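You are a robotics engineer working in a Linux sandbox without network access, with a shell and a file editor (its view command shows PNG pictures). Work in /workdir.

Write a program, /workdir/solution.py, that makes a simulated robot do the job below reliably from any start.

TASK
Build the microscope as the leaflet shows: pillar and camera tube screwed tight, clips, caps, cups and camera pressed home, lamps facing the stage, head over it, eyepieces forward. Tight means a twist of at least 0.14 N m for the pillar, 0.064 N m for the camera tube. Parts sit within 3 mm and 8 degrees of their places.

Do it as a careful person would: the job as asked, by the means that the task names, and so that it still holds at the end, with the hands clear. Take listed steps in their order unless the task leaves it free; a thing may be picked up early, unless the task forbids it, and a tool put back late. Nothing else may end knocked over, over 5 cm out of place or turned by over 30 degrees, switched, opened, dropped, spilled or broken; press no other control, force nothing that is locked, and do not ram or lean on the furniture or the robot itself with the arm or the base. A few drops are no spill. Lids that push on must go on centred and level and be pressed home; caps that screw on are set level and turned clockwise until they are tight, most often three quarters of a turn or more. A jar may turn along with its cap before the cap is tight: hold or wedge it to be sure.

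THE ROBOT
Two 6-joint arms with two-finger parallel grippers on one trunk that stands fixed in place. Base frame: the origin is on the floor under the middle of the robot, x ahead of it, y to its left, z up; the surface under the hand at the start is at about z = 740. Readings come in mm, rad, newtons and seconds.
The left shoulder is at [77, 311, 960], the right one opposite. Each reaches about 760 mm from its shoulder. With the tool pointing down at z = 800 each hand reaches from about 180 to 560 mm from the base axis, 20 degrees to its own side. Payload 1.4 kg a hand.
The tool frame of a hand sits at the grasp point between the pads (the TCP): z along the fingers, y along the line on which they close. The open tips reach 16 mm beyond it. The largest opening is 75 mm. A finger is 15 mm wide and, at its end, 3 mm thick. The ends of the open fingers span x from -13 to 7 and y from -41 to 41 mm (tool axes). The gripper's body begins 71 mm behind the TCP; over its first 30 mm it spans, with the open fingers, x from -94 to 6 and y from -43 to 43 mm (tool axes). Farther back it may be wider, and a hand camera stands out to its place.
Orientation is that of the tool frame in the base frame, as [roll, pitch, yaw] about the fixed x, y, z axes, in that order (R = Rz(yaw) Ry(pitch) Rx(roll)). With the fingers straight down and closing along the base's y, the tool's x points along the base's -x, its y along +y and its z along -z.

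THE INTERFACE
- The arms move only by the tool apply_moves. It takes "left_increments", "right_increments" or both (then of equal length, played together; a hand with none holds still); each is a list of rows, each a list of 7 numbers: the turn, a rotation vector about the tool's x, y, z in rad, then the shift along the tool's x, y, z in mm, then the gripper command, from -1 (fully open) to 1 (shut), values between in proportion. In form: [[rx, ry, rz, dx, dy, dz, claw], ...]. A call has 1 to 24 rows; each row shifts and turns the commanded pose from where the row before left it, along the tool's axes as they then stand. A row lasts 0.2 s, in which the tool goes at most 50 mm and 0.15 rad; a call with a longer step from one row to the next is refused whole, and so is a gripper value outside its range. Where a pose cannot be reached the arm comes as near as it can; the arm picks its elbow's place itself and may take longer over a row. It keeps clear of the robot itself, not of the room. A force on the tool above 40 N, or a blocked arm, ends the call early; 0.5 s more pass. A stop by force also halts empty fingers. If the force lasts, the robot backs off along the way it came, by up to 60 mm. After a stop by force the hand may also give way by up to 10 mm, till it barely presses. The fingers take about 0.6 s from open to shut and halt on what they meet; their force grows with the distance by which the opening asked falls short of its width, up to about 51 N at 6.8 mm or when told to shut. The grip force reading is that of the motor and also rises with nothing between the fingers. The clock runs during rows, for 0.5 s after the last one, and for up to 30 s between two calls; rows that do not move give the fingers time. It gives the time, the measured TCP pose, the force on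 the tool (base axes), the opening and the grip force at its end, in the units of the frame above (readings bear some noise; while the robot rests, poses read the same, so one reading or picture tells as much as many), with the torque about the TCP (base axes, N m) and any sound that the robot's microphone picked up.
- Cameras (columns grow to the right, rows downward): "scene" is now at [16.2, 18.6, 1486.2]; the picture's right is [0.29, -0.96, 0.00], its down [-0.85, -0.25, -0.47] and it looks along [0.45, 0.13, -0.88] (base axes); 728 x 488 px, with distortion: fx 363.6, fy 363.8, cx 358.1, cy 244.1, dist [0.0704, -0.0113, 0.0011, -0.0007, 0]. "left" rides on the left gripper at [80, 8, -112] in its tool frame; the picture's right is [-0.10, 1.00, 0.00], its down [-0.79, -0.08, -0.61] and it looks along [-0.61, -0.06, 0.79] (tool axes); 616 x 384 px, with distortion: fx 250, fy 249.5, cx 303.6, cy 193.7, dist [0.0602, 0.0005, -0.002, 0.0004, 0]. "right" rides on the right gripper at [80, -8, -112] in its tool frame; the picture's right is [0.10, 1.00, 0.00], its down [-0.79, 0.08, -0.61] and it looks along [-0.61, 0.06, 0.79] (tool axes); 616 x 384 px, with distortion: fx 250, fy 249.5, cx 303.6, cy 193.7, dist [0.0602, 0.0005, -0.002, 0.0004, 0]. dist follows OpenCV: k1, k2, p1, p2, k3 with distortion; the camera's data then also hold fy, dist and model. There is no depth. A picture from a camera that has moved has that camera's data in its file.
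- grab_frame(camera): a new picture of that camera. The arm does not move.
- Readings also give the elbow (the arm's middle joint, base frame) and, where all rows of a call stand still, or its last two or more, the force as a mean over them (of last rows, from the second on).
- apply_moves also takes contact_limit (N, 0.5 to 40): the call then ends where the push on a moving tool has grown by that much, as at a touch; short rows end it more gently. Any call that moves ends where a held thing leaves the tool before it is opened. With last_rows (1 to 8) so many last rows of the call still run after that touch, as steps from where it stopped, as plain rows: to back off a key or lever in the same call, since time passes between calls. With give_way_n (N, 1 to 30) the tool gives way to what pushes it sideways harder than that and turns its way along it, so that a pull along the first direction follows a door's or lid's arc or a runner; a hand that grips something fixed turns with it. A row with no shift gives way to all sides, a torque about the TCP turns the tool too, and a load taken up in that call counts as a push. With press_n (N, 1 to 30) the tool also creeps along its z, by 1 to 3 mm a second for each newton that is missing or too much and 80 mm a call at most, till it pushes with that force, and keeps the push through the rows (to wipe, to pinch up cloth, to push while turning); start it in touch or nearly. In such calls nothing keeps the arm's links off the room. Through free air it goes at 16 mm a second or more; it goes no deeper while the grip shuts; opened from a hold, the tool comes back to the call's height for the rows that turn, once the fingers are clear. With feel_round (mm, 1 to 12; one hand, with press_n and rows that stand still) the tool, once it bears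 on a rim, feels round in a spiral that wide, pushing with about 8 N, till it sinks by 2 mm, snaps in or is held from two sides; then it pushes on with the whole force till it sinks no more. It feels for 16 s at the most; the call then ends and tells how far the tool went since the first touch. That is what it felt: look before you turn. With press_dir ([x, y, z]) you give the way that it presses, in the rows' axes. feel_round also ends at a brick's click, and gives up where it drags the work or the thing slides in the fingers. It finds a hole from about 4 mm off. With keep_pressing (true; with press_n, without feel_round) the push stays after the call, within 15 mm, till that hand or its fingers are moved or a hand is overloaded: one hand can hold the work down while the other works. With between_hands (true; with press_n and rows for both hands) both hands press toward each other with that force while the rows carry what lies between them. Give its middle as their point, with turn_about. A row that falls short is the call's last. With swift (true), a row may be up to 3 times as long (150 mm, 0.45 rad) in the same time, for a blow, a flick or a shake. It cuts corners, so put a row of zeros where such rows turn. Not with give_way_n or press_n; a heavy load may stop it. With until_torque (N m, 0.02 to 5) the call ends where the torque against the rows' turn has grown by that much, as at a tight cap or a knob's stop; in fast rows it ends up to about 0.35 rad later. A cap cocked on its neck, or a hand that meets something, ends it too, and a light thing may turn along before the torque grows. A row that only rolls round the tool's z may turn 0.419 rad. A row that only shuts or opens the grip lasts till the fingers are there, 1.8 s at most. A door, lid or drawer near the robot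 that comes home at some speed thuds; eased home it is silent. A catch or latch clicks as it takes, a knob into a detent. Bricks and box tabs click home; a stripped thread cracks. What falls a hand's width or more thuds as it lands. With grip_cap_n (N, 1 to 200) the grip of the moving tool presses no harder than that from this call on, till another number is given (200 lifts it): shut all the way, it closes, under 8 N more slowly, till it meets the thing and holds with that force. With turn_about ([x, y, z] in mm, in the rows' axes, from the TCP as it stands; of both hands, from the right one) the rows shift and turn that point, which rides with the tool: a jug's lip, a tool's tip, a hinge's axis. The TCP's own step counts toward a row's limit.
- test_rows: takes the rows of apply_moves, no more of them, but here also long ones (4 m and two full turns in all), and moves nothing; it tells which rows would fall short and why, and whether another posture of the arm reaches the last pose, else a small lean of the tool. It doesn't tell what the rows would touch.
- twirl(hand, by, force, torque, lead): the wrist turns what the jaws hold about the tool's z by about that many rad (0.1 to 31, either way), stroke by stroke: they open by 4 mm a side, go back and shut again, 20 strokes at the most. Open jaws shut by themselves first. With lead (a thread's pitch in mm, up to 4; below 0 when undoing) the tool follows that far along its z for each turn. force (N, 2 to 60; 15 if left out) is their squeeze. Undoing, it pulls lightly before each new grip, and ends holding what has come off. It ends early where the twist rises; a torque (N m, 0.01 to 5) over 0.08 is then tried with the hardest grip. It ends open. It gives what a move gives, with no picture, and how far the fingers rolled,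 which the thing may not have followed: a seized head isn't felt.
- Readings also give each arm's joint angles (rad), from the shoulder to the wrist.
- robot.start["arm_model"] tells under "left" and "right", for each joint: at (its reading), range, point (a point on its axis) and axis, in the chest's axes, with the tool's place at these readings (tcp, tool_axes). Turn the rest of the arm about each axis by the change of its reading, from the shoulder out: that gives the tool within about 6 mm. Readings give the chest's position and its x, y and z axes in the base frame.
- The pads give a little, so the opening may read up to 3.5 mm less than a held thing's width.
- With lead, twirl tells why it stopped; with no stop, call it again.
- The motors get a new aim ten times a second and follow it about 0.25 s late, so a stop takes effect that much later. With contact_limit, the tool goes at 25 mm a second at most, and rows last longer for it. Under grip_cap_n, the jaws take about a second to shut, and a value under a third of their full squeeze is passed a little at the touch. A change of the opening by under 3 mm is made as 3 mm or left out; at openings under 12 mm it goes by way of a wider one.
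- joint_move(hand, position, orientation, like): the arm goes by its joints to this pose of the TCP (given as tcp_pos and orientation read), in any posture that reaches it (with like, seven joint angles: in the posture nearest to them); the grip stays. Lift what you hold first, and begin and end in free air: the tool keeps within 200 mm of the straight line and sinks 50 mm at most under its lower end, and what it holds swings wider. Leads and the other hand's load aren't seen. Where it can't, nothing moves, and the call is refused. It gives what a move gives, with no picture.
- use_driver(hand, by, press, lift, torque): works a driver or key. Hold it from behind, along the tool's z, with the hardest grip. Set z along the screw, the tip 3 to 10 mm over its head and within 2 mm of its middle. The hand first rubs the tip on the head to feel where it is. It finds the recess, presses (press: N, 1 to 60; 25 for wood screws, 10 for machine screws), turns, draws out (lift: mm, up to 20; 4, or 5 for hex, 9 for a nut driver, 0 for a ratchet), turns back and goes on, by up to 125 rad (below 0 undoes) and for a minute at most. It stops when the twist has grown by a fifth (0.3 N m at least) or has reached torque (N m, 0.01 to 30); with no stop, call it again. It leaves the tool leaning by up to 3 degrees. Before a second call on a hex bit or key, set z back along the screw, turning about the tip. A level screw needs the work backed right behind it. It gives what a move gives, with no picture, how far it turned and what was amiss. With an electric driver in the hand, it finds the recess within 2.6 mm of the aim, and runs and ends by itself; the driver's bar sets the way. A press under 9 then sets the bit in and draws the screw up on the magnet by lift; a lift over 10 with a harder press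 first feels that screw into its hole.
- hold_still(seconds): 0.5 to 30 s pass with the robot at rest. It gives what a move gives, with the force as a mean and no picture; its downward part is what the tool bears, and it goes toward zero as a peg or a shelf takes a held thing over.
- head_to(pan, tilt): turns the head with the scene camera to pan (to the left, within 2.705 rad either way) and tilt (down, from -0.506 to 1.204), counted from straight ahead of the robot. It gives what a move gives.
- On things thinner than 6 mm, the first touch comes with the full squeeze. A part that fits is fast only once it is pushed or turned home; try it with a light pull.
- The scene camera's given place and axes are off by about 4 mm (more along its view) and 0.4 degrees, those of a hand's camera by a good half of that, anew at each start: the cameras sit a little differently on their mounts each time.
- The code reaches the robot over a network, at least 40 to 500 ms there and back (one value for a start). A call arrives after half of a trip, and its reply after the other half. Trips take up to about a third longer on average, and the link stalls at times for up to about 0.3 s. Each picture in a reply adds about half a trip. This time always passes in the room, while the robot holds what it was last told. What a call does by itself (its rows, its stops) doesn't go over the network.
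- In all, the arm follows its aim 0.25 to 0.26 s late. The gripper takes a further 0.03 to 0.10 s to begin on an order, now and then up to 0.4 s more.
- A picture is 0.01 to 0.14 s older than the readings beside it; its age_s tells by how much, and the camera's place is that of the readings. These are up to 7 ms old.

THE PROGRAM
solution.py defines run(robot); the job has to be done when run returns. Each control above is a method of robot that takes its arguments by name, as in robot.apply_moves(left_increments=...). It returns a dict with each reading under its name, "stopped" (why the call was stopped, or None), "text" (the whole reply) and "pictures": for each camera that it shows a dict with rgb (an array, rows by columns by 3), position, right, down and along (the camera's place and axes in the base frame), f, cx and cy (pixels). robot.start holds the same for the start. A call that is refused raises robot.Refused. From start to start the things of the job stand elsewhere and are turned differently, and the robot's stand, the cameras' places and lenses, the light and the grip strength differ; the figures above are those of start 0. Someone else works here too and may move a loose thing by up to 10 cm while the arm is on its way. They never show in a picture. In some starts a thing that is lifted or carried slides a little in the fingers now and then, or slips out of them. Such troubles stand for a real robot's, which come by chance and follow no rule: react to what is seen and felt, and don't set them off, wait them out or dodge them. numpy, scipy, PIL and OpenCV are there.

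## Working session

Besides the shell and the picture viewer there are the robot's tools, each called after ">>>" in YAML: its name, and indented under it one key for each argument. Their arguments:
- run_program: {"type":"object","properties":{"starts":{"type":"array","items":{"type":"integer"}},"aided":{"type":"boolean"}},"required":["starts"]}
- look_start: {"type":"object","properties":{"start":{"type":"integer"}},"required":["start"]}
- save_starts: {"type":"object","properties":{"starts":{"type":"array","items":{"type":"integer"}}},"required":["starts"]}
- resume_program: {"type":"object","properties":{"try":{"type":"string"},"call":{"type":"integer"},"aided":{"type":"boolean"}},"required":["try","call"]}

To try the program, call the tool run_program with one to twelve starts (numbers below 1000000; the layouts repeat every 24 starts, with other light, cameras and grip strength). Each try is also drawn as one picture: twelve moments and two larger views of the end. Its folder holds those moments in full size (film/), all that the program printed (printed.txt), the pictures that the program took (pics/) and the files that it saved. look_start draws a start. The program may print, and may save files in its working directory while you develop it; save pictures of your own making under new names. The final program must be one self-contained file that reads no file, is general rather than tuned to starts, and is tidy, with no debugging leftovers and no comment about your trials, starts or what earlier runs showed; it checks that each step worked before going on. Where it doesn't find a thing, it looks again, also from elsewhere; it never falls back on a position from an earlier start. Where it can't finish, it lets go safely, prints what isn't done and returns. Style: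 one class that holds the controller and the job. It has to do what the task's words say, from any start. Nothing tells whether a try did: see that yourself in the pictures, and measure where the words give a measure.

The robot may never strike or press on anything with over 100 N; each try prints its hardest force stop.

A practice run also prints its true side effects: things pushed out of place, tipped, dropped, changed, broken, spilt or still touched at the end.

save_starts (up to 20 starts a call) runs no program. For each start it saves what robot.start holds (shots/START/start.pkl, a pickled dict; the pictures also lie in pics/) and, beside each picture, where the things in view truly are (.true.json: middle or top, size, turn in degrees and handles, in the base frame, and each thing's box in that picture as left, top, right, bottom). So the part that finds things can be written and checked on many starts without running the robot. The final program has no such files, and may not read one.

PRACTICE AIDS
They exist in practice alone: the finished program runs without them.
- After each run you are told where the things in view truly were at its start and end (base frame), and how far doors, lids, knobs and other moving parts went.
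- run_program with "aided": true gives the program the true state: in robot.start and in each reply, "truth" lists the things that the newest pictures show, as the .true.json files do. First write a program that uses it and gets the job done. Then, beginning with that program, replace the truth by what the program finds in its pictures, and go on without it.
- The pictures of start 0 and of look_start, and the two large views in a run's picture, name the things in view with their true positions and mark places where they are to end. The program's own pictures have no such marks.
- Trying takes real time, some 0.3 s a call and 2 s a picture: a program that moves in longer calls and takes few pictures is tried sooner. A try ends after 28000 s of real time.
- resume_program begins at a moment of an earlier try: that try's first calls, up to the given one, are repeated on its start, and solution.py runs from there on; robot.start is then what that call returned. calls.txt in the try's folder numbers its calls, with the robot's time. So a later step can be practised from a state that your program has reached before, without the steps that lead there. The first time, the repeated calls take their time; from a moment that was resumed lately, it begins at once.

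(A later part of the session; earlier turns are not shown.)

```bash
cd /workdir; cat src/g_grips.py src/h_space.py
```

```text
# ---------------------------------------------------------------- how the parts are held, and where they go

ROUND = {"filter", "plate", "pillar", "sleeve", "cap", "tube", "eyepiece", "cup"}
SWIVELS = {"clip", "lamp", "arm", "head", "camera"}
STEP = 7.5 * DEG
TIP, PAD = [(2.2, 14), (5, 13.7)], [(2, 11), (0, 5), (-4, 0)]


def around(point, width, cost, depths, count=1, axis=Z):
    """Handles across a round piece, in so many directions; the point may be given by its height on the part's axis."""
    point = np.array(point) if np.ndim(point) else point * Z
    return [(point, rot(2 * math.pi * i / count * axis) @ cross(axis, X), width, cost, depths) for i in range(count)]


def across(point, closing, width, cost, depths=PAD):
    return [(np.array(point), way * closing, width, cost, depths) for way in (1, -1)]


HANDLES = {
    "filter": around(1.5, 40, 0, None),
    "plate": around(2.5, 60, 0, None),
    "clip": around(9.5, 11, 0, TIP, 24) + across((0, -13, 2.7), Z, 1, 1, TIP) + across((0, -28, 2.7), Z, 1, 1.2, TIP),
    "lamp": around(13, 14.6, 0, TIP, 24) + across((0, -26.6, 52.6), rot(32 * DEG * X) @ Z, 17, 1.5, TIP)
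    + across((0, 0, 36), Y, 4.8, 1.5, TIP),
    "pillar": around(70, 22, 0.2, PAD[1:]) + around(100, 22, 0, PAD[1:]) + around(130, 22, 0.1, PAD[1:]),
    "sleeve": around(45, 32, 0, PAD[1:]) + around(58, 32, 0.1, PAD[:2]),
    "arm": around(34, 44.4, 0.2, PAD, 24) + around(22, 44.4, 0.2, PAD[1:], 24) + across((0, -39.4, 28), X, 64, 0.3)
    + [h for a in range(-90, 91, 45) for h in across(rot(a * DEG * Z) @ [0, -30.6, 10] - 105.5 * Y, rot(a * DEG * Z) @ Y, 7.2, 3, PAD[:1])],
    "cap": around(7.5, 26, 0, TIP + PAD[:1]) + around(10, 26, 0.5, TIP),
    "head": [h for y, z, cost in ((-4, 46, 0), (6, 48, 0.1), (18, 48, 0.3), (6, 38, 0.1)) for h in across((0, y, z), X, 56, cost)]
    + around(17, 58.8, 0.3, PAD[:2], 24) + around(-11, 50, 1.5, PAD[:2], 24)
    + [h for x in (-1, 1) for h in across((37 * x, -38.5, 42), Y, 36, 2) + across((37 * x, -40, 43.2), Z, 26.5, 2)
       + around([28 * x, -56.4, 82.7] - 12 * TUBE_AXIS, 30, 2.5, PAD[:2], 12, TUBE_AXIS)],
    "tube": around(17, 30, 0, PAD) + around(25, 30, 0.1, PAD[:2]) + around(9, 30, 0.5, PAD[:1]),
    "camera": around(22, 38, 0, PAD) + around(29, 38, 0.1, TIP + PAD[:2]),
    "eyepiece": around(13, 29, 0, PAD) + around(18, 29, 0.3, TIP),
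    "cup": around(8, 32.9, 0, TIP + PAD[:1]) + around(9.5, 32.9, 2, [(2.2, 19)]) + around(8.5, 32.9, 4, [(2.2, 23)]),
}
TOPS = {"clip": (14.5, 0), "cap": (16, 8), "camera": (36, 18), "cup": (13.5, 26)}


class Grips:
    """The ways to pinch one kind of part: the tool's pose in the part's frame, the pinched point, width and cost."""

    def __init__(self, kind):
        found = []
        for point, closing, width, cost, depths in HANDLES[kind]:
            for tilt in np.arange(-24, 24) * STEP:
                down = rot(tilt * closing) @ unit(cross(closing, cross(closing, Z if abs(closing[2]) < 0.99 else X)))
                axes = np.column_stack([cross(closing, down), closing, down])
                for x, z in depths or self.flush(axes, point[2]):
                    found.append((frame(point - axes @ [x, 0, z], axes), point, width, cost + 0.02 * max(z - 5, 0)))
        tools, points, widths, costs = (np.array(column, float) for column in zip(*found))
        inside = spread(tools, BALLS[:, :3] + widths[:, None, None] * BALLS[:, 4:] * Y)
        room = SHAPES[kind].distance(inside.reshape(-1, 3)).reshape(len(tools), -1) - BALLS[:, 3]
        kept = (room > np.where(BALLS[:, 2] > -60, -0.3, 4)).all(1)
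        self.tools, self.points, self.widths, self.costs = tools[kept], points[kept], widths[kept], costs[kept]
        self.weak = ((self.points - self.tools[:, :3, 3]) * self.tools[:, :3, 2]).sum(1) > 17

    @staticmethod
    def flush(axes, height):
        """The point of the pads that takes a disc so that the fingers end level with its underside."""
        if axes[2, 2] > -0.6:
            return []
        corner = min([(7.5, 0, 16.2), (2.2, 0, 16.2), (-3, 0, 16.2)], key=lambda c: axes[2] @ c + 1e-3 * abs(c[0] - 2))
        return [(corner + (height - 0.8) * axes[2])[::2]]

    @classmethod
    @functools.cache
    def of(cls, kind):
        return cls(kind)


def about_z(pose, angles):
    return pose @ frames(np.zeros(3), spin(2, angles))


def twins(kind, pose):
    """The poses that a part may be taken to have when it has this one, as far as they are of use for a grip."""
    if kind not in ROUND:
        return about_z(pose, np.arange(4 if kind == "camera" else 1) * math.pi / 2)
    if abs(pose[2, 2]) > 0.7:
        return about_z(pose, np.arange(24) * 2 * STEP)
    return about_z(pose, math.atan2(pose[2, 1], pose[2, 0]) + np.array([0, math.pi]))


class Seat:
    """Where a part goes on another and how it is made fast.

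    It slides in by entry, of which it goes free under a light push; it finds its way in from catch off, may then
    lean by so many degrees, and is let go at drop above its place."""

    def __init__(self, kind, on, place, entry, free, catch, lean, fit=None, axes=None, drop=0.0):
        self.kind, self.on, self.pose, self.fit = kind, on, frame(place, axes), fit
        self.entry, self.free, self.catch, self.lean, self.drop = entry, free, catch, lean, drop
        self.parent, self.part, self.fast = None, None, False


def leaflet_steps():
    """The seats in the leaflet's order. Each names the kind of part that bears it."""
    lean, aim = spin(0, 30 * DEG), math.atan2(64, 52)
    return [
        [Seat("filter", "base", (0, -30, DECK - 6.5), 6.5, 1.2, 1, 0.3, drop=2.2)],
        [Seat("plate", "base", (0, -30, DECK - 3.5), 3.5, 0.8, 1, 0.3, drop=2.7)],
        [Seat("clip", "base", (x, 10, DECK), 8, 4.5, 1, 1.5, "press") for x in (-22, 22)],
        [Seat("lamp", "base", (way * 64, 22, DECK), 11, 5, 1.2, 3, None, spin(2, -way * aim)) for way in (-1, 1)],
        [Seat("pillar", "base", (0, 75, 30), 10.5, 4, 1.2, 0.3, "screw")],
        [Seat("sleeve", "pillar", (0, 0, 0), 158, 5, 3, 0.5)],
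        [Seat("arm", "pillar", (0, 0, 70), 88, 5, 3, 1.2)],
        [Seat("cap", "pillar", (0, 0, 150.8), 7.2, 3, 1.2, 1, "press")],
        [Seat("head", "arm", (0, -105.5, 17.5), 33, 7, 3.5, 0.7)],
        [Seat("tube", "head", (0, 8, 61), 6.5, 3, 1.2, 0.5, "screw")],
        [Seat("camera", "tube", (0, 0, 33.1), 6.2, 3, 1.2, 1, "press")],
        [Seat("eyepiece", "head", (x, -56.4, 82.7), 19.5, 5, 1.2, 1.5, None, lean) for x in (-28, 28)],
        [Seat("cup", "eyepiece", (0, 0, 23.3), 4.6, 2, 1.2, 2, "press") for _ in range(2)]]


def resting(kind, up, place=(0, 0), yaw=0.0):
    """The pose of a part that is laid on the table with this direction of its own upward, its middle over a place."""
    shape, axes = SHAPES[kind], spin(2, yaw) @ rot(swing(up, Z) if up[2] > -0.999 else math.pi * X)
    for _ in range(4):
        down, (normals, depths) = -axes[2], shape.hull
        with np.errstate(divide="ignore"):
            face = normals[np.where(normals @ down > 0, depths / (normals @ down), np.inf).argmin()]
        axes = rot(swing(axes @ face, -Z)) @ axes
    return frame([*(place - (axes @ shape.middle)[:2]), TABLE - (shape.cloud @ axes[2]).min()], axes)


RESTS = {kind: [Z] for kind in HANDLES}
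RESTS.update(clip=[X, -X], lamp=[X, -X], tube=[Z, X], eyepiece=[Z, X], camera=[Z, X])


# ---------------------------------------------------------------- free room, and the ways through it

FAR = 30.0
OTHER = {"left": "right", "right": "left"}
PARK = np.array([0, -0.7, 1.6, 0.3, 0, 0])
SIGHT = np.linspace([18, 0, -15], [70, 0, -115], 9)
PADDED = RADII + np.concatenate([np.clip((10 - BALLS[:, 2]) * 0.04, 0, 6), np.full(len(RADII) - len(BALLS), 10)])


class Space:
    """What one arm may run into. Postures are true joint angles, and a gap is never counted as more than FAR.

    For plans, the other arm is taken to be parked."""

    def __init__(self, belief, hand, without=(), parked=False):
        self.hand, self.foot, self.mat, self.floor, self.failed = hand, belief.foot(hand), belief.mat, belief.floor, belief.failed
        self.bend = belief.bend(hand, belief.read[hand])
        self.solids = [(thing.shape, belief.pose(thing)) for thing in belief.things
                       if thing not in without and thing.holder != hand]
        self.solids += [(BENCH, frame([0, self.mat[0, 1], TABLE])), (TRUNK, np.eye(4))]
        other = OTHER[hand]
        self.other = apply(belief.foot(other), balls(other, PARK if parked else belief.posture(other), belief.width[other]))

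    def postures(self, tools):
        return backward(self.hand, inverse(self.foot) @ tools)

    def tools(self, postures):
        return self.foot @ forward(self.hand, postures)

    def slack(self, postures):
        return slack(postures - self.bend)

    def gap(self, points, radii, solids=None):
        """The least gap between the surroundings and each row of balls."""
        gaps = np.minimum(points[..., 2] - self.floor, (self.mat[1] + 8 - points[..., :2]).min(-1)) - radii
        shape, gaps, points = gaps.shape, gaps.ravel(), points.reshape(-1, 3)
        radii = np.broadcast_to(radii, shape).ravel()
        low, high = points.min(0) - radii.max() - FAR, points.max(0) + radii.max() + FAR
        for solid, pose in self.solids if solids is None else solids:
            middle, reach = apply(pose, solid.middle), np.abs(pose[:3, :3]) @ (solid.high - solid.middle)
            if (middle + reach > low).all() and (middle - reach < high).all():
                near = np.flatnonzero(points[:, 2] - radii < middle[2] + reach[2] + FAR)
                near = near[(np.abs(points[near] - middle) - reach).max(1) < radii[near] + FAR]
                gaps[near] = np.minimum(gaps[near], solid.distance((points[near] - pose[:3, 3]) @ pose[:3, :3]) - radii[near])
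        near = np.flatnonzero(SIDE[self.hand] * points[:, 1] - radii < (SIDE[self.hand] * self.other[:, 1] + RADII).max() + FAR)
        if len(near):
            big = RADII > 12
            apart = cdist(points[near], self.other[big]) - RADII[big] - 15
            gaps[near] = np.minimum(gaps[near], apart.min(1) - radii[near])
        return np.minimum(gaps.reshape(shape), FAR)

    def clearance(self, postures, width, load=None):
        """The gaps that the fingertips leave, and those of the rest of the arm with its load (a shape and its pose)."""
        gaps = self.gap(apply(self.foot, balls(self.hand, postures, width)), PADDED)
        tips = np.flatnonzero(BALLS[:, 2] > -10)
        rest = np.delete(gaps, tips, -1).min(-1)
        if load is not None:
            rest = np.minimum(rest, self.gap(spread(self.tools(postures) @ load[1], load[0].sparse), 2).min(-1))
        return gaps[..., tips].min(-1), rest

    def passable(self, start, end, width, load, margin):
        """Whether the joints may go straight from one posture to another; near the ends the margin shrinks."""
        ends = self.tools(np.linspace(start, end, 6))
        far = np.linalg.norm(np.diff(ends[:, :3, 3], axis=0), axis=1).sum() + 150 * np.abs(end - start)[3:].max()
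        share = np.linspace(0, 1, int(far / 20) + 3)
        gaps = np.minimum(*self.clearance(start + share[:, None] * (end - start), width, load))
        return (gaps >= np.minimum(margin, np.minimum(gaps[0] + 0.1 * far * share, gaps[-1] + 0.1 * far * (1 - share)) - 1)).all()

    def route(self, start, end, width, load=None):
        """Postures that lead from one posture to another, or None."""
        if self.passable(start, end, width, load, 20):
            return [end]
        random, ends = np.random.default_rng(1), self.tools(np.array([start, end]))
        steps = (unit(random.normal(0, 1, (2, 14, 3)) + Z - ends[:, None, :3, 2]) * random.uniform(30, 150, (2, 14, 1)))
        steps[:, :3], steps[:, 3:5] = np.outer([40, 80, 140], [-0.3, 0, 1]), -ends[:, None, :3, 2] * [[40], [90]]
        near = self.postures(frames(ends[:, None, :3, 3] + steps, ends[:, None, :3, :3])).reshape(-1, 6)
        share = random.uniform(0, 1, (300, 1))
        vias = start + share * (end - start)
        vias += random.uniform(0, 0.8, (300, 1)) * (PARK - vias) * [0.3, 1, 1, 1, 0.5, 0] + random.normal(0, 0.2, (300, 6))
        vias = np.vstack([near[self.slack(near) > 0.05], vias[self.slack(vias) > 0.1]])
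        nodes = np.vstack([start, end, vias[np.minimum(*self.clearance(vias, width, load)) > 12][:90]])
        lengths = cdist(nodes * [3, 3, 2, 1, 1, 0.5], nodes * [3, 3, 2, 1, 1, 0.5]) + 0.3
        for margin in (20, 9):
            graph, checked = lengths.copy(), set()
            for _ in range(250):
                cost, before = dijkstra(graph, indices=1, return_predecessors=True)
                if not np.isfinite(cost[0]):
                    break
                path = [0]
                while path[-1] != 1:
                    path.append(before[path[-1]])
                for a, b in zip(path, path[1:]):
                    if (a, b) not in checked and not self.passable(nodes[a], nodes[b], width, load, margin):
                        graph[a, b] = graph[b, a] = np.inf
                        break
                    checked.add((a, b))
                else:
                    return list(nodes[path[1:]])
        return None

    def access(self, grips, tools, out, spare, exact=True, graze=0.3):
        """What it costs to take or leave a part at each row of tool poses, one for each of its grips, when the part
        leaves along out, the fingers open by spare and their tips may graze what lies round it by so much."""
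        costs, open_ = np.full(tools.shape[:2], np.inf), tools[..., 2, 2] < 0.2
        tools, which = tools[open_], np.nonzero(open_)[1]
        stages = np.stack([tools, tools @ frame(-35 * Z), frames(tools[:, :3, 3] + out, tools[:, :3, :3])], 1)
        postures = self.postures(stages)
        room = self.slack(postures).min(1)
        cost = np.where(room > 0.01, grips.costs[which] + 0.12 / np.maximum(room, 0.01), np.inf)
        cost += 3 * np.maximum(1.15 - postures[:, 0, 2], 0)
        for failed in self.failed:
            cost += 3 * np.maximum(1 - np.linalg.norm((tools - failed) * [1, 1, 1, 0.02], axis=(1, 2)), 0)
        good = np.flatnonzero(np.isfinite(cost))
        if len(good):
            low = (spread(tools[good], BALLS[:, :3])[..., 2] - PADDED[:len(BALLS)]).min(1)
            cost[good[low < TABLE - graze]] = np.inf
        for stage in range(3 if exact else 0):
            good = np.flatnonzero(np.isfinite(cost))
            if len(good):
                tips, rest = self.clearance(postures[good, stage], np.minimum(grips.widths[which[good]] + spare, 75))
                squeeze = 1.5 / (np.maximum(rest, 0) + 1.5) + 1 / (np.maximum(tips, 0) + 1.5)
                cost[good] += np.where((tips > -graze) & (rest > 0.5 - graze), squeeze * (1 if stage == 0 else 0.4), np.inf)
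        good = np.flatnonzero(np.isfinite(cost) & exact)
        if len(good):
            cost[good] += np.clip(-self.gap(spread(tools[good], SIGHT), 8, self.solids[:-2]).min(1) / 6, 0, 1.5)
        costs[open_] = cost
        return costs


class Stop:
    """A pose that a part may be taken from or left at, with its twins and what each grip of each hand costs there.

    With skews, the fingers may come at the part turned by so much about the vertical; it swings in as they shut."""

    def __init__(self, kind, poses, out, cost=0.0, seated=False, skews=(0,)):
        self.grips, self.out, self.cost, self.seated, self.exact = Grips.of(kind), out, cost, seated, False
        self.poses, self.skews = np.repeat(poses, len(skews), 0), np.tile(skews, len(poses))
        self.spare = 7 if seated else 14 + 30 * max(skews)

    def tools(self, twins=slice(None)):
        tools, turns = self.poses[twins, None] @ self.grips.tools, spin(2, self.skews[twins])[..., None, :, :]
        points = spread(self.poses[twins], self.grips.points)
        return frames(points - (turns @ points[..., None])[..., 0], turns) @ tools if self.skews.any() else tools

    def rate(self, spaces, exact, graze=0.3):
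        costs = np.hstack([space.access(self.grips, self.tools(), self.out, self.spare, exact, graze) for space in spaces])
        costs += 6 * np.abs(self.skews)[:, None] + np.where(np.tile(self.grips.weak, len(spaces)) & self.seated, np.inf, 0)
        self.exact, self.twin, self.costs = exact, costs.argmin(0), costs.min(0) + (0 if exact else 0.9)


class Leg:
    """One hand takes a part at one stop and leaves it at the next. The tool's pose as it comes (take), once the part
    has lined up (grip) and the pinched point count from the part, whose pose is this one at first and goal at last."""

    def __init__(self, hand, grip, pose, start, twin, end, end_twin):
        grips, own = start.grips, inverse(pose) @ start.poses[twin]
        self.hand, self.start, self.end, self.width = hand, start, end, grips.widths[grip]
        self.take, self.grip = inverse(pose) @ start.tools([twin])[0, grip], own @ grips.tools[grip]
        self.point, self.goal = apply(own, grips.points[grip]), end.poses[end_twin] @ inverse(own)


def free_spots(belief, part, clear):
    """Places on the mat with the most room round them, spread over what the arms reach and away from points to keep clear."""
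    low, high = belief.mat
    grid = np.mgrid[max(low[0] + 45, 240):600:20, low[1] + 60:high[1] - 60:20].reshape(2, -1).T
    room = np.full(len(grid), 140.0)
    for thing in belief.things:
        if thing is not part:
            room = np.minimum(room, cdist(grid, apply(belief.pose(thing), thing.shape.cloud[::3])[:, :2]).min(1))
    for point in clear:
        room[np.linalg.norm(grid - point[:2], axis=1) < 150] = 0
    room -= np.hypot(*(part.shape.high - part.shape.middle)[:2]) if part.kind not in ("lamp", "clip") else part.shape.radius
    room = np.minimum(room, np.minimum(high[1] - grid[:, 1], 200) - 70)
    spots = []
    for wish in ((380, 0), (300, 0), (460, 0), (380, 130), (380, -130), (400, 300), (400, -300), (300, 200), (300, -200)):
        merit = np.where(room > 10, np.minimum(room, 70) - 0.3 * np.linalg.norm(grid - wish, axis=1), -np.inf)
        for spot in spots:
            merit[np.linalg.norm(grid - spot, axis=1) < 45] = -np.inf
        if np.isfinite(merit.max()):
            spots.append(grid[merit.argmax()])
    return spots


def table_stops(belief, part, clear=()):
    """The ways to lay a part on free places of the mat: as is usual for it, or as it lies now."""
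    ups, now = RESTS[part.kind], resting(part.kind, belief.pose(part)[2, :3])[2, :3]
    if all(abs(now[2] - up[2]) > 0.3 if part.kind in ROUND else angle(now, resting(part.kind, up)[2, :3]) > 0.5 for up in ups):
        ups = ups + [now]
    return [Stop(part.kind, twins(part.kind, resting(part.kind, up, spot, yaw)), 25 * Z, 2.0)
            for spot in free_spots(belief, part, clear) for up in ups
            for yaw in np.arange(1 if part.kind in ROUND and up is Z else 12) * 4 * STEP]


def seat_stops(belief, part, seat):
    """The seat as a stop; a part that swivels there may also be put in turned, at a cost."""
    pose = belief.pose(seat.parent) @ seat.pose @ frame(seat.drop * Z)
    out = pose[:3, 2] * (seat.entry + 12)
    if seat.kind in ROUND:
        return [Stop(seat.kind, about_z(pose, np.arange(24) * 2 * STEP), out, 0, True)]
    stops, space = [], Space(belief, "left", [part, seat.parent], True)
    for yaw in np.arange(-11, 13) * 2 * STEP if seat.kind != "camera" else np.arange(4) * 2 * STEP:
        sweep = about_z(pose, np.linspace(0, yaw, int(abs(yaw) / STEP) + 1))
        above = SHAPES[seat.kind].sparse[SHAPES[seat.kind].sparse[:, 2] > 1]
        gaps = space.gap(spread(sweep, above), 0).min(1)
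        if gaps.min() >= min(gaps[0] - 0.3, 3):
            stops.append(Stop(seat.kind, twins(seat.kind, sweep[-1]), out, 1.5 + abs(yaw) if yaw else 0, True))
    return stops


def plan(belief, part, goals, hands=tuple(SIDE)):
    """The cheapest way of a part to one of these stops, over the table where need be. Gives its cost and its legs."""
    kind, count = part.kind, len(Grips.of(part.kind).tools)
    spaces, pose = [Space(belief, hand, [part], True) for hand in hands], belief.pose(part)
    stops, best = [None] + goals, (np.inf, [])
    for stop in stops[1:]:
        stop.rate(spaces, False)
    for by_table, skewed in ((False, False), (True, False), (True, True)):
        if skewed or not by_table:
            skews = np.arange(-4, 5) * 10 * DEG if skewed and not (kind in ROUND and abs(pose[2, 2]) > 0.7) else (0,)
            stops[0] = Stop(kind, twins(kind, pose), Z * (45 if kind == "head" else 25), skews=skews)
            stops[0].rate([Space(belief, hand, (), True) for hand in hands] if skewed else spaces, True, 1.2)
        else:
            for stop in table_stops(belief, part):
                stop.rate(spaces, False)
                stops.append(stop)
        while True:
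            costs, fees = np.array([stop.costs for stop in stops]), np.array([stop.cost for stop in stops])
            final = np.array([stop in goals for stop in stops])
            total, trails = np.where(np.arange(len(stops)) == 0, 0, np.inf), [[] for _ in stops]
            for _ in range(4 if by_table else 1):
                holding = np.where(final, np.inf, total)[:, None] + costs
                reached = holding.min(0) + costs + fees[:, None]
                trails = [trails[holding[:, grip].argmin()] + [(holding[:, grip].argmin(), grip, i)]
                          if reached[i, grip] < total[i] else trails[i] for i, grip in enumerate(reached.argmin(1))]
                total = np.minimum(total, reached.min(1))
            end = np.where(final, total, np.inf).argmin()
            unsure = [stops[i] for _, _, i in trails[end] if not stops[i].exact]
            if not unsure:
                break
            unsure[-1].rate(spaces, True)
        if final[end] and np.isfinite(total[end]):
            best = total[end], [Leg(hands[grip // count], grip % count, stops[a].poses[0] if a else pose, stops[a], stops[a].twin[grip],
                                    stops[b], stops[b].twin[grip]) for a, grip, b in trails[end]]
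        if best[0] < (12 if by_table else 6):
            break
    return best


def neighbours(belief, part):
    """The loose parts within a gripper's width of a part, nearest first, and those of them that lie in its way up."""
    gaps, upon, pose = {}, [], belief.pose(part)
    for thing in belief.of(*HANDLES):
        if thing is not part and thing.holder is None and not thing.lost:
            cloud = apply(thing.pose, thing.shape.cloud)
            gaps[thing] = part.shape.distance(apply(inverse(pose), cloud)).min()
            if gaps[thing] < 20 and any(part.shape.distance(apply(inverse(pose), cloud - h * Z)).min() < min(gaps[thing], 0) - 1
                                        for h in range(2, 22, 2)):
                upon.append(thing)
    return sorted((thing for thing in gaps if gaps[thing] < 100), key=gaps.get), upon


def best_goal(belief, part, stops):
    """The cost, the stop and the pose at which a held part is best left, with the grip as it truly is."""
    space, tool = Space(belief, part.holder), inverse(part.pose)
    grip = SimpleNamespace(costs=np.zeros(1), widths=np.array([belief.width[part.holder] + 1]))
    best = (np.inf, None, None)
    for stop in stops:
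        poses = stop.poses
        if part.kind in ROUND and abs(poses[0, 2, 2]) < 0.7:
            poses = about_z(poses[0], np.arange(48) * STEP)
            poses = poses[np.abs((poses @ tool)[:, 2, 1]) < 0.3]
        if len(poses):
            costs = space.access(grip, (poses @ tool)[:, None], stop.out, stop.spare, graze=1.2)[:, 0] + stop.cost
            if costs.min() < best[0]:
                best = costs.min(), stop, poses[costs.argmin()]
    return best


def best_stroke(belief, part, yaw, hands=tuple(SIDE)):
    """The grip that turns a seated part best about its axis by this angle, or by as much of it as one stroke can.

    Gives a leg from the part's present pose to that at the stroke's end, and the stroke's angle; or None."""
    pose, grips, count = belief.pose(part), Grips.of(part.kind), max(math.ceil(abs(yaw) / STEP - 1e-6), 1)
    if part.kind in ROUND:
        starts = about_z(pose, np.arange(48) * math.copysign(STEP, yaw))
        poses, rows = starts, (np.arange(48)[:, None] + np.arange(count + 1)) % 48
    else:
        starts = twins(part.kind, pose)
        poses = np.concatenate([about_z(start, np.linspace(0, yaw, count + 1)) for start in starts])
        rows = np.arange(len(poses)).reshape(len(starts), -1)
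    stop, best = Stop(part.kind, starts, np.zeros(3), 0, True), (np.inf,)
    lean = 1 + grips.tools[:, 2, 2]
    for hand in hands:
        costs = Space(belief, hand, [part], True).access(grips, poses[:, None] @ grips.tools, np.zeros(3), stop.spare + 3)
        costs = np.maximum.accumulate(costs[rows], 1)[:, 1:] + 2 * lean
        costs += 2.5 * count / np.arange(1, count + 1)[:, None]
        best = min(best, (costs.min(), hand, *np.unravel_index(costs.argmin(), costs.shape)))
    if len(best) == 1 or not np.isfinite(best[0]):
        return None
    _, hand, twin, length, grip = best
    return Leg(hand, grip, pose, stop, twin, stop, twin), yaw * (length + 1) / count


def best_stamp(belief, part, hands=tuple(SIDE)):
    """The hand and the tool's pose, in a seated part's frame, that bring both fingertips to bear on its top; or None."""
    height, width = TOPS[part.kind]
    tilts = np.repeat(np.arange(-8, 6) * STEP, 24)
    axes = spin(2, np.tile(np.arange(24) * 2 * STEP, 14)) @ spin(1, math.pi + tilts)
    corners = np.column_stack([np.clip(2.2 - 40 * tilts, -3, 7.5), 0 * tilts, 16.2 + 0 * tilts])
    tools = frames(height * Z - (axes @ corners[..., None])[..., 0], axes)
    stamps = SimpleNamespace(widths=np.full(len(tools), width), costs=2 * tilts ** 2)
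    pose = belief.pose(part)
    costs = np.array([Space(belief, hand, [part], True).access(stamps, (pose @ tools)[None], 12 * pose[:3, 2], 0)[0] for hand in hands])
    which, best = np.unravel_index(costs.argmin(), costs.shape)
    return (hands[which], tools[best]) if np.isfinite(costs.min()) else None
```

```bash
cd /workdir/runs; awk '$1>=139 && $1<=505' 033_start0/log.txt | cut -c1-170 | head -150
```

```text
139 confirm plate 0.87 [-0.  -0.1 -0.2] tilt 0.04 yaw 0.00 ~[ 0.  -0.7 -0.5] t0/0 y176.0 z761.0
139 == DONE plate 
139 == SAVED plate clock 312 cpu 45 real 450
139 plan clip 9.06 ((left 1.92) (right 60.01))
142 review scene (0.63)
143 review left (0.57) ~[-1.3  1.2 -1.2] t90/90 y124.0 z745.0
145 review left (0.65) ~[-1.3  1.3 -1.2] t90/90 y124.0 z745.0
153 TROUBLE something is in the way at the clip
157 plan clip 9.14 ((left 37.54) (left 60.01))
160 review scene (0.70)
161 review left (0.57) ~[-2.2  1.2 -1. ] t90/90 y124.0 z745.0
163 review left (0.54) ~[-2.2  1.1 -0.9] t90/90 y124.0 z745.0
171 TROUBLE something is in the way at the clip
175 plan clip 9.52 ((left 13.08) (left 60.01))
178 review scene (None)
178 TROUBLE the clip has been moved
180 SEARCH False (clip)
191 find clip 1.15 1.21 True True
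200 find clip 1.15 1.24 True True
200 SEARCHED () MB 282
200 == SAVED search clock 472 cpu 87 real 622
200 plan clip 7.93 ((left 60.01))
204 review scene (None)
205 review left (0.49) ~[-2.5  1.7 -0.8] t90/90 y94.0 z745.0
207 review left (0.73) ~[-2.5  1.3 -0.7] t91/90 y94.0 z745.0
213 grasp clip [-2.5 -1.1 -3.7|-0.9 0.9 0.2] 9.40 11.00
215 MOVED clip 0.10 0.73 [-6.2 1.8 0.8|0.6 1.2 0.7]
215 review left (0.73) ~[-3.8  0.9 -1. ] t91/90 y-106.0 z768.0
215 held 0.73 9.40
219 review left (None 0.85) ~[0.8 0.2 0.4] t1/1 y-158.0 z784.0
219 held None 9.40
224 watch ((0.58 0.83) (None 0.79)) [-2.3  0.3 13.1] ~[2.2 0.3 0.1] t1/2 y-158.0 z778.0
229 poised [0. 0.] [-0.3 -0.2 -0.3|-0.1 0.2 -0.1]
231 dipped 8 [-0.8 -0.3  4.2]
232 push 3 [0.3 0.5 2.6] [ 0.7 -0.6  1.3]
234 watch ((0.52 0.80) (0.74 0.83)) [0.1 0.2 1.9] ~[2.4 1.  0.8] t0/0 y-158.0 z766.0
237 push 6 [-0.6  1.4  1. ] [-0.7  0.5  6.1]
238 push 9 [-0.6  1.6  0.5] [-1.2  1.2 10.4]
239 push 12 [-1.4  1.9  0.5] [-1.9  0.5 13.4]
240 push 15 [-1.5  1.7 -0.7] [-3.3  1.6 17.7]
241 push 0.00 [-0.7  0.8 -0.4] [-2.6  1.5  0.6]
244 confirm clip 0.68 [-0.   0.2 -0.6] tilt 2.09 yaw -74.01 ~[ 0.6  1.1 -0.9] t2/0 y-158.0 z765.0
244 stroke clip left 74.01 74.01 9.59 [-0.   0.   9.5]
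247 review scene (0.82)
248 review left (0.40) ~[-0.3  0.8 -0.8] t2/0 y-158.0 z765.0
250 review left (0.39) ~[-0.3  0.8 -0.8] t2/0 y-158.0 z765.0
259 grasp clip [-0.1 0.2 -0.3|-0.2 0.2 0.1] 9.70 11.00
260 swivel 71.16 70.77 0.05
264 confirm clip 0.63 [-0.1  0.3 -0.5] tilt 2.53 yaw -12.69 ~[-1.   0.1 -1.2] t3/0 y-101.0 z765.0
264 stroke clip left 12.69 12.69 2.53 [-0.   0.   9.5]
268 review scene (0.74)
269 review left (0.58) ~[-1.1 -0.1 -1. ] t2/0 y-101.0 z765.0
271 review left (0.54) ~[-1.  -0.1 -0.9] t3/0 y-101.0 z765.0
275 grasp clip [-0.2 -0.5 0.4|-0.0 -0.3 -0.1] 9.70 11.00
276 swivel 11.10 10.71 0.06
280 confirm clip 0.66 [-0.4  0.  -0.6] tilt 2.25 yaw 2.10 ~[-1.5 -0.7 -0.8] t2/0 y-91.0 z765.0
280 == DONE clip 
280 == SAVED clip clock 621 cpu 110 real 773
280 plan clip 11.21 ((left 30.06) (left 60.00))
285 review scene (0.69)
286 review left (0.67) ~[-1.7  1.2 -0.4] t91/90 y123.0 z745.0
288 review left (0.69) ~[-1.7  1.3 -0.5] t91/90 y123.0 z745.0
295 grasp clip [0.7 0.3 -0.3|-0.1 0.4 -0.0] 9.40 11.00
297 review left (0.63) ~[-1.9  0.9 -0.4] t88/90 y88.0 z768.0
297 held 0.63 9.40
300 review scene (None)
301 review left (0.66) ~[-1.5 -1.7 -0.9] t89/92 y-49.0 z768.0
301 held 0.66 9.40
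305 down [-3.2 -0.0 -0.0|0.3 1.0 -0.1]
308 review left (0.56) ~[-1.4  0.3 -0.5] t91/90 y-1.0 z745.0
308 plan clip 8.47 ((left 59.99))
311 review scene (0.58)
312 review left (0.71) ~[-1.6 -0.2 -0.7] t91/90 y-1.0 z745.0
314 review left (0.73) ~[-1.7 -0.3 -0.8] t91/90 y-1.0 z745.0
324 grasp clip [-0.1 -0.1 -2.2|-0.0 0.5 0.4] 9.40 11.00
326 review left (0.65) ~[ 0.4 -0.9 -7.3] t90/89 y174.0 z775.0
326 held 0.65 9.40
330 review left (0.62 0.82) ~[-0.  -7.7 -0.1] t0/2 y103.0 z788.0
330 held 0.62 9.40
334 MOVED clip 0.46 0.54 [-1.5 2.7 2.1|-8.2 1.4 5.4]
335 watch ((0.68 0.86) (0.56 0.80)) [-0.1  1.1 16.1] ~[-1.6 -4.3  0.2] t7/2 y103.0 z781.0
341 poised [0. 0.] [0.9 -0.2 1.8|-0.2 -0.4 0.3]
345 dipped 8 [ 0.4 -0.   8.4]
346 push 3 [ 2.1 -1.3  8.1] [4.  0.6 4.4]
347 push 0 [ 1.5 -0.8  8.3] [6.4 0.5 1. ]
360 poised [1.4 0. ] [-0.0 -0.2 -0.7|0.2 -0.3 -0.0]
364 dipped 8 [2.9 0.2 8.1]
365 push 3 [ 3.6 -0.4  8.2] [ 3.1 -0.2  3.3]
366 push 0 [ 3.4 -0.   8.1] [ 3.9 -0.7  0.2]
375 poised [0.7 1.2] [-0.0 -0.0 0.8|0.4 -0.0 -0.1]
379 dipped 8 [2.2 0.2 8.1]
380 push 3 [ 2.7 -0.6  8.2] [ 3.8 -0.7  4.1]
381 push 0 [ 1.9 -0.2  8.1] [-1.   0.   0.9]
385 MOVED clip 0.41 0.52 [1.7 -0.7 1.7|-1.0 -0.4 0.6]
386 watch ((0.58 0.84) (0.72 0.82)) [ 1.2  6.3 16.4] ~[-1.2 -4.1  0.1] t2/5 y91.0 z782.0
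395 poised [-0.7  1.2] [4.7 1.8 1.9|0.1 1.5 -0.4]
399 dipped 8 [11.6 15.3 60.5]
400 push 3 [ 9.5 -6.9 34.8] [ 0.5  0.3 -0.5]
401 push 0 [13.4 -2.4 15.2] [ 4.7 -0.9 -1.7]
406 poised [-1.4  0. ] [10.7 13.4 -24.7|5.2 2.1 -6.2]
410 dipped 8 [16.5 -3.8 34.4]
411 push 3 [10.2 -2.7 10.3] [ 1.6  0.4 -0.4]
412 push 0 [12.1 -1.4  8.4] [0.1 0.7 4.4]
414 poised [-0.7 -1.2] [2.4 21.0 -49.4|9.8 4.6 -10.8]
418 dipped 8 [24.4 -3.  36.5]
419 push 3 [11.5 -4.9 14.1] [ 0.8 -0.5 -0.2]
420 push 0 [13.8 -3.8  8.1] [1.3 1.4 2.6]
423 watch ((None 0.80) (0.77 0.81)) [17.4 12.2 26.1] ~[ 1.4 -3.3 -0.6] t10/16 y120.0 z794.0
424 poised [ 0.7 -1.2] [-4.5 24.5 -64.1|13.6 4.9 -16.8]
428 dipped 8 [27.3  0.3 39. ]
429 push 3 [ 9.4 -2.8 15.9] [4.4 0.2 0.1]
430 push 0 [11.6 -0.2  7.8] [1.2 1.2 2.5]
432 poised [2.7 0. ] [-6.3 24.6 -76.8|16.4 4.6 -20.6]
436 dipped 8 [29.9  3.  45.6]
437 push 3 [10.  -2.5 22.9] [ 1.3  0.  -0.2]
438 push 0 [12.6 -0.2  8.9] [ 3.  -0.2 -1.3]
440 poised [-2.6  0.8] [-5.3 27.1 -73.0|16.8 5.2 -23.5]
444 dipped 8 [26.5  2.5 48. ]
445 push 3 [10.5 -2.4 22.2] [ 1.6 -1.2 -0.4]
446 push 0 [12.7  0.5  7.8] [ 3.2  0.7 -1.3]
449 MOVED clip 0.62 0.74 [-0.2 -0.3 0.7|8.8 0.6 0.5] ~[ 1.3 -4.6 -1.2] t8/18 y135.0 z786.0
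449 watch ((0.32 0.84) (0.72 0.82)) [11.5 12.9 17.4] ~[ 2.2 -4.5 -0.7] t16/18 y135.0 z786.0
450 poised [ 2.3 -1.5] [-35.0 19.5 -104.5|22.6 7.2 -33.2]
454 dipped 8 [16.8 30.1 47.4]
455 push 3 [ 9.8 -2.2 22.9] [ 1.   0.5 -1.4]
456 push 0 [12.8  5.6 18. ] [1.5 2.7 1.8]
460 poised [-1.8  2. ] [-7.0 25.0 2.5|-2.3 8.0 -51.4]
464 dipped 8 [19.9 18.7  6.7]
465 push 3 [19.6 14.1  7.9] [1.2 0.4 4.7]
466 push 0 [11.5 16.5  7.8] [ 1.4  2.6 -1.2]
470 poised [ 1.1 -2.5] [-22.8 16.8 5.6|0.2 10.6 -70.3]
474 dipped 8 [-0.4 31.8  5.9]
475 push 3 [-15.   33.2   8.3] [5.5 9.3 4.7]
476 push 0 [-25.8  29.4   7. ] [ 6.9 12.1  3.5]
482 watch ((None 0.47) (0.51 0.71)) [-35.8  33.2   9.7] ~[ 1.8 -9.9  0.1] t19/15 y-174.0 z779.0
482 poised [-0.4  2.7] [-33.0 -13.2 6.5|-3.5 20.9 -95.0]
486 dipped 8 [-51.3  37.6   6.4]
487 push 3 [-51.6  27.    7.3] [ 5.6 18.6 10.6]
488 push 0 [-53.5  24.3   5.8] [ 8.5 20.  10.8]
492 poised [-0.4 -2.7] [-36.0 -30.6 8.7|-6.6 24.6 -113.1]
494 TROUBLE the left arm stopped: stopped in row 4 (left hand): the force on the tool passed its limit at 41 N (the readings are from after the stop) (hand on the other a
499 TROUBLE in recovery there is no place to lay the clip down
500 TROUBLE in recovery there is no place to lay the clip down
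501 TROUBLE in recovery there is no place to lay the clip down
502 TROUBLE in recovery there is no place to lay the clip down
502 plan clip 1.16 ((left 52.49))
```

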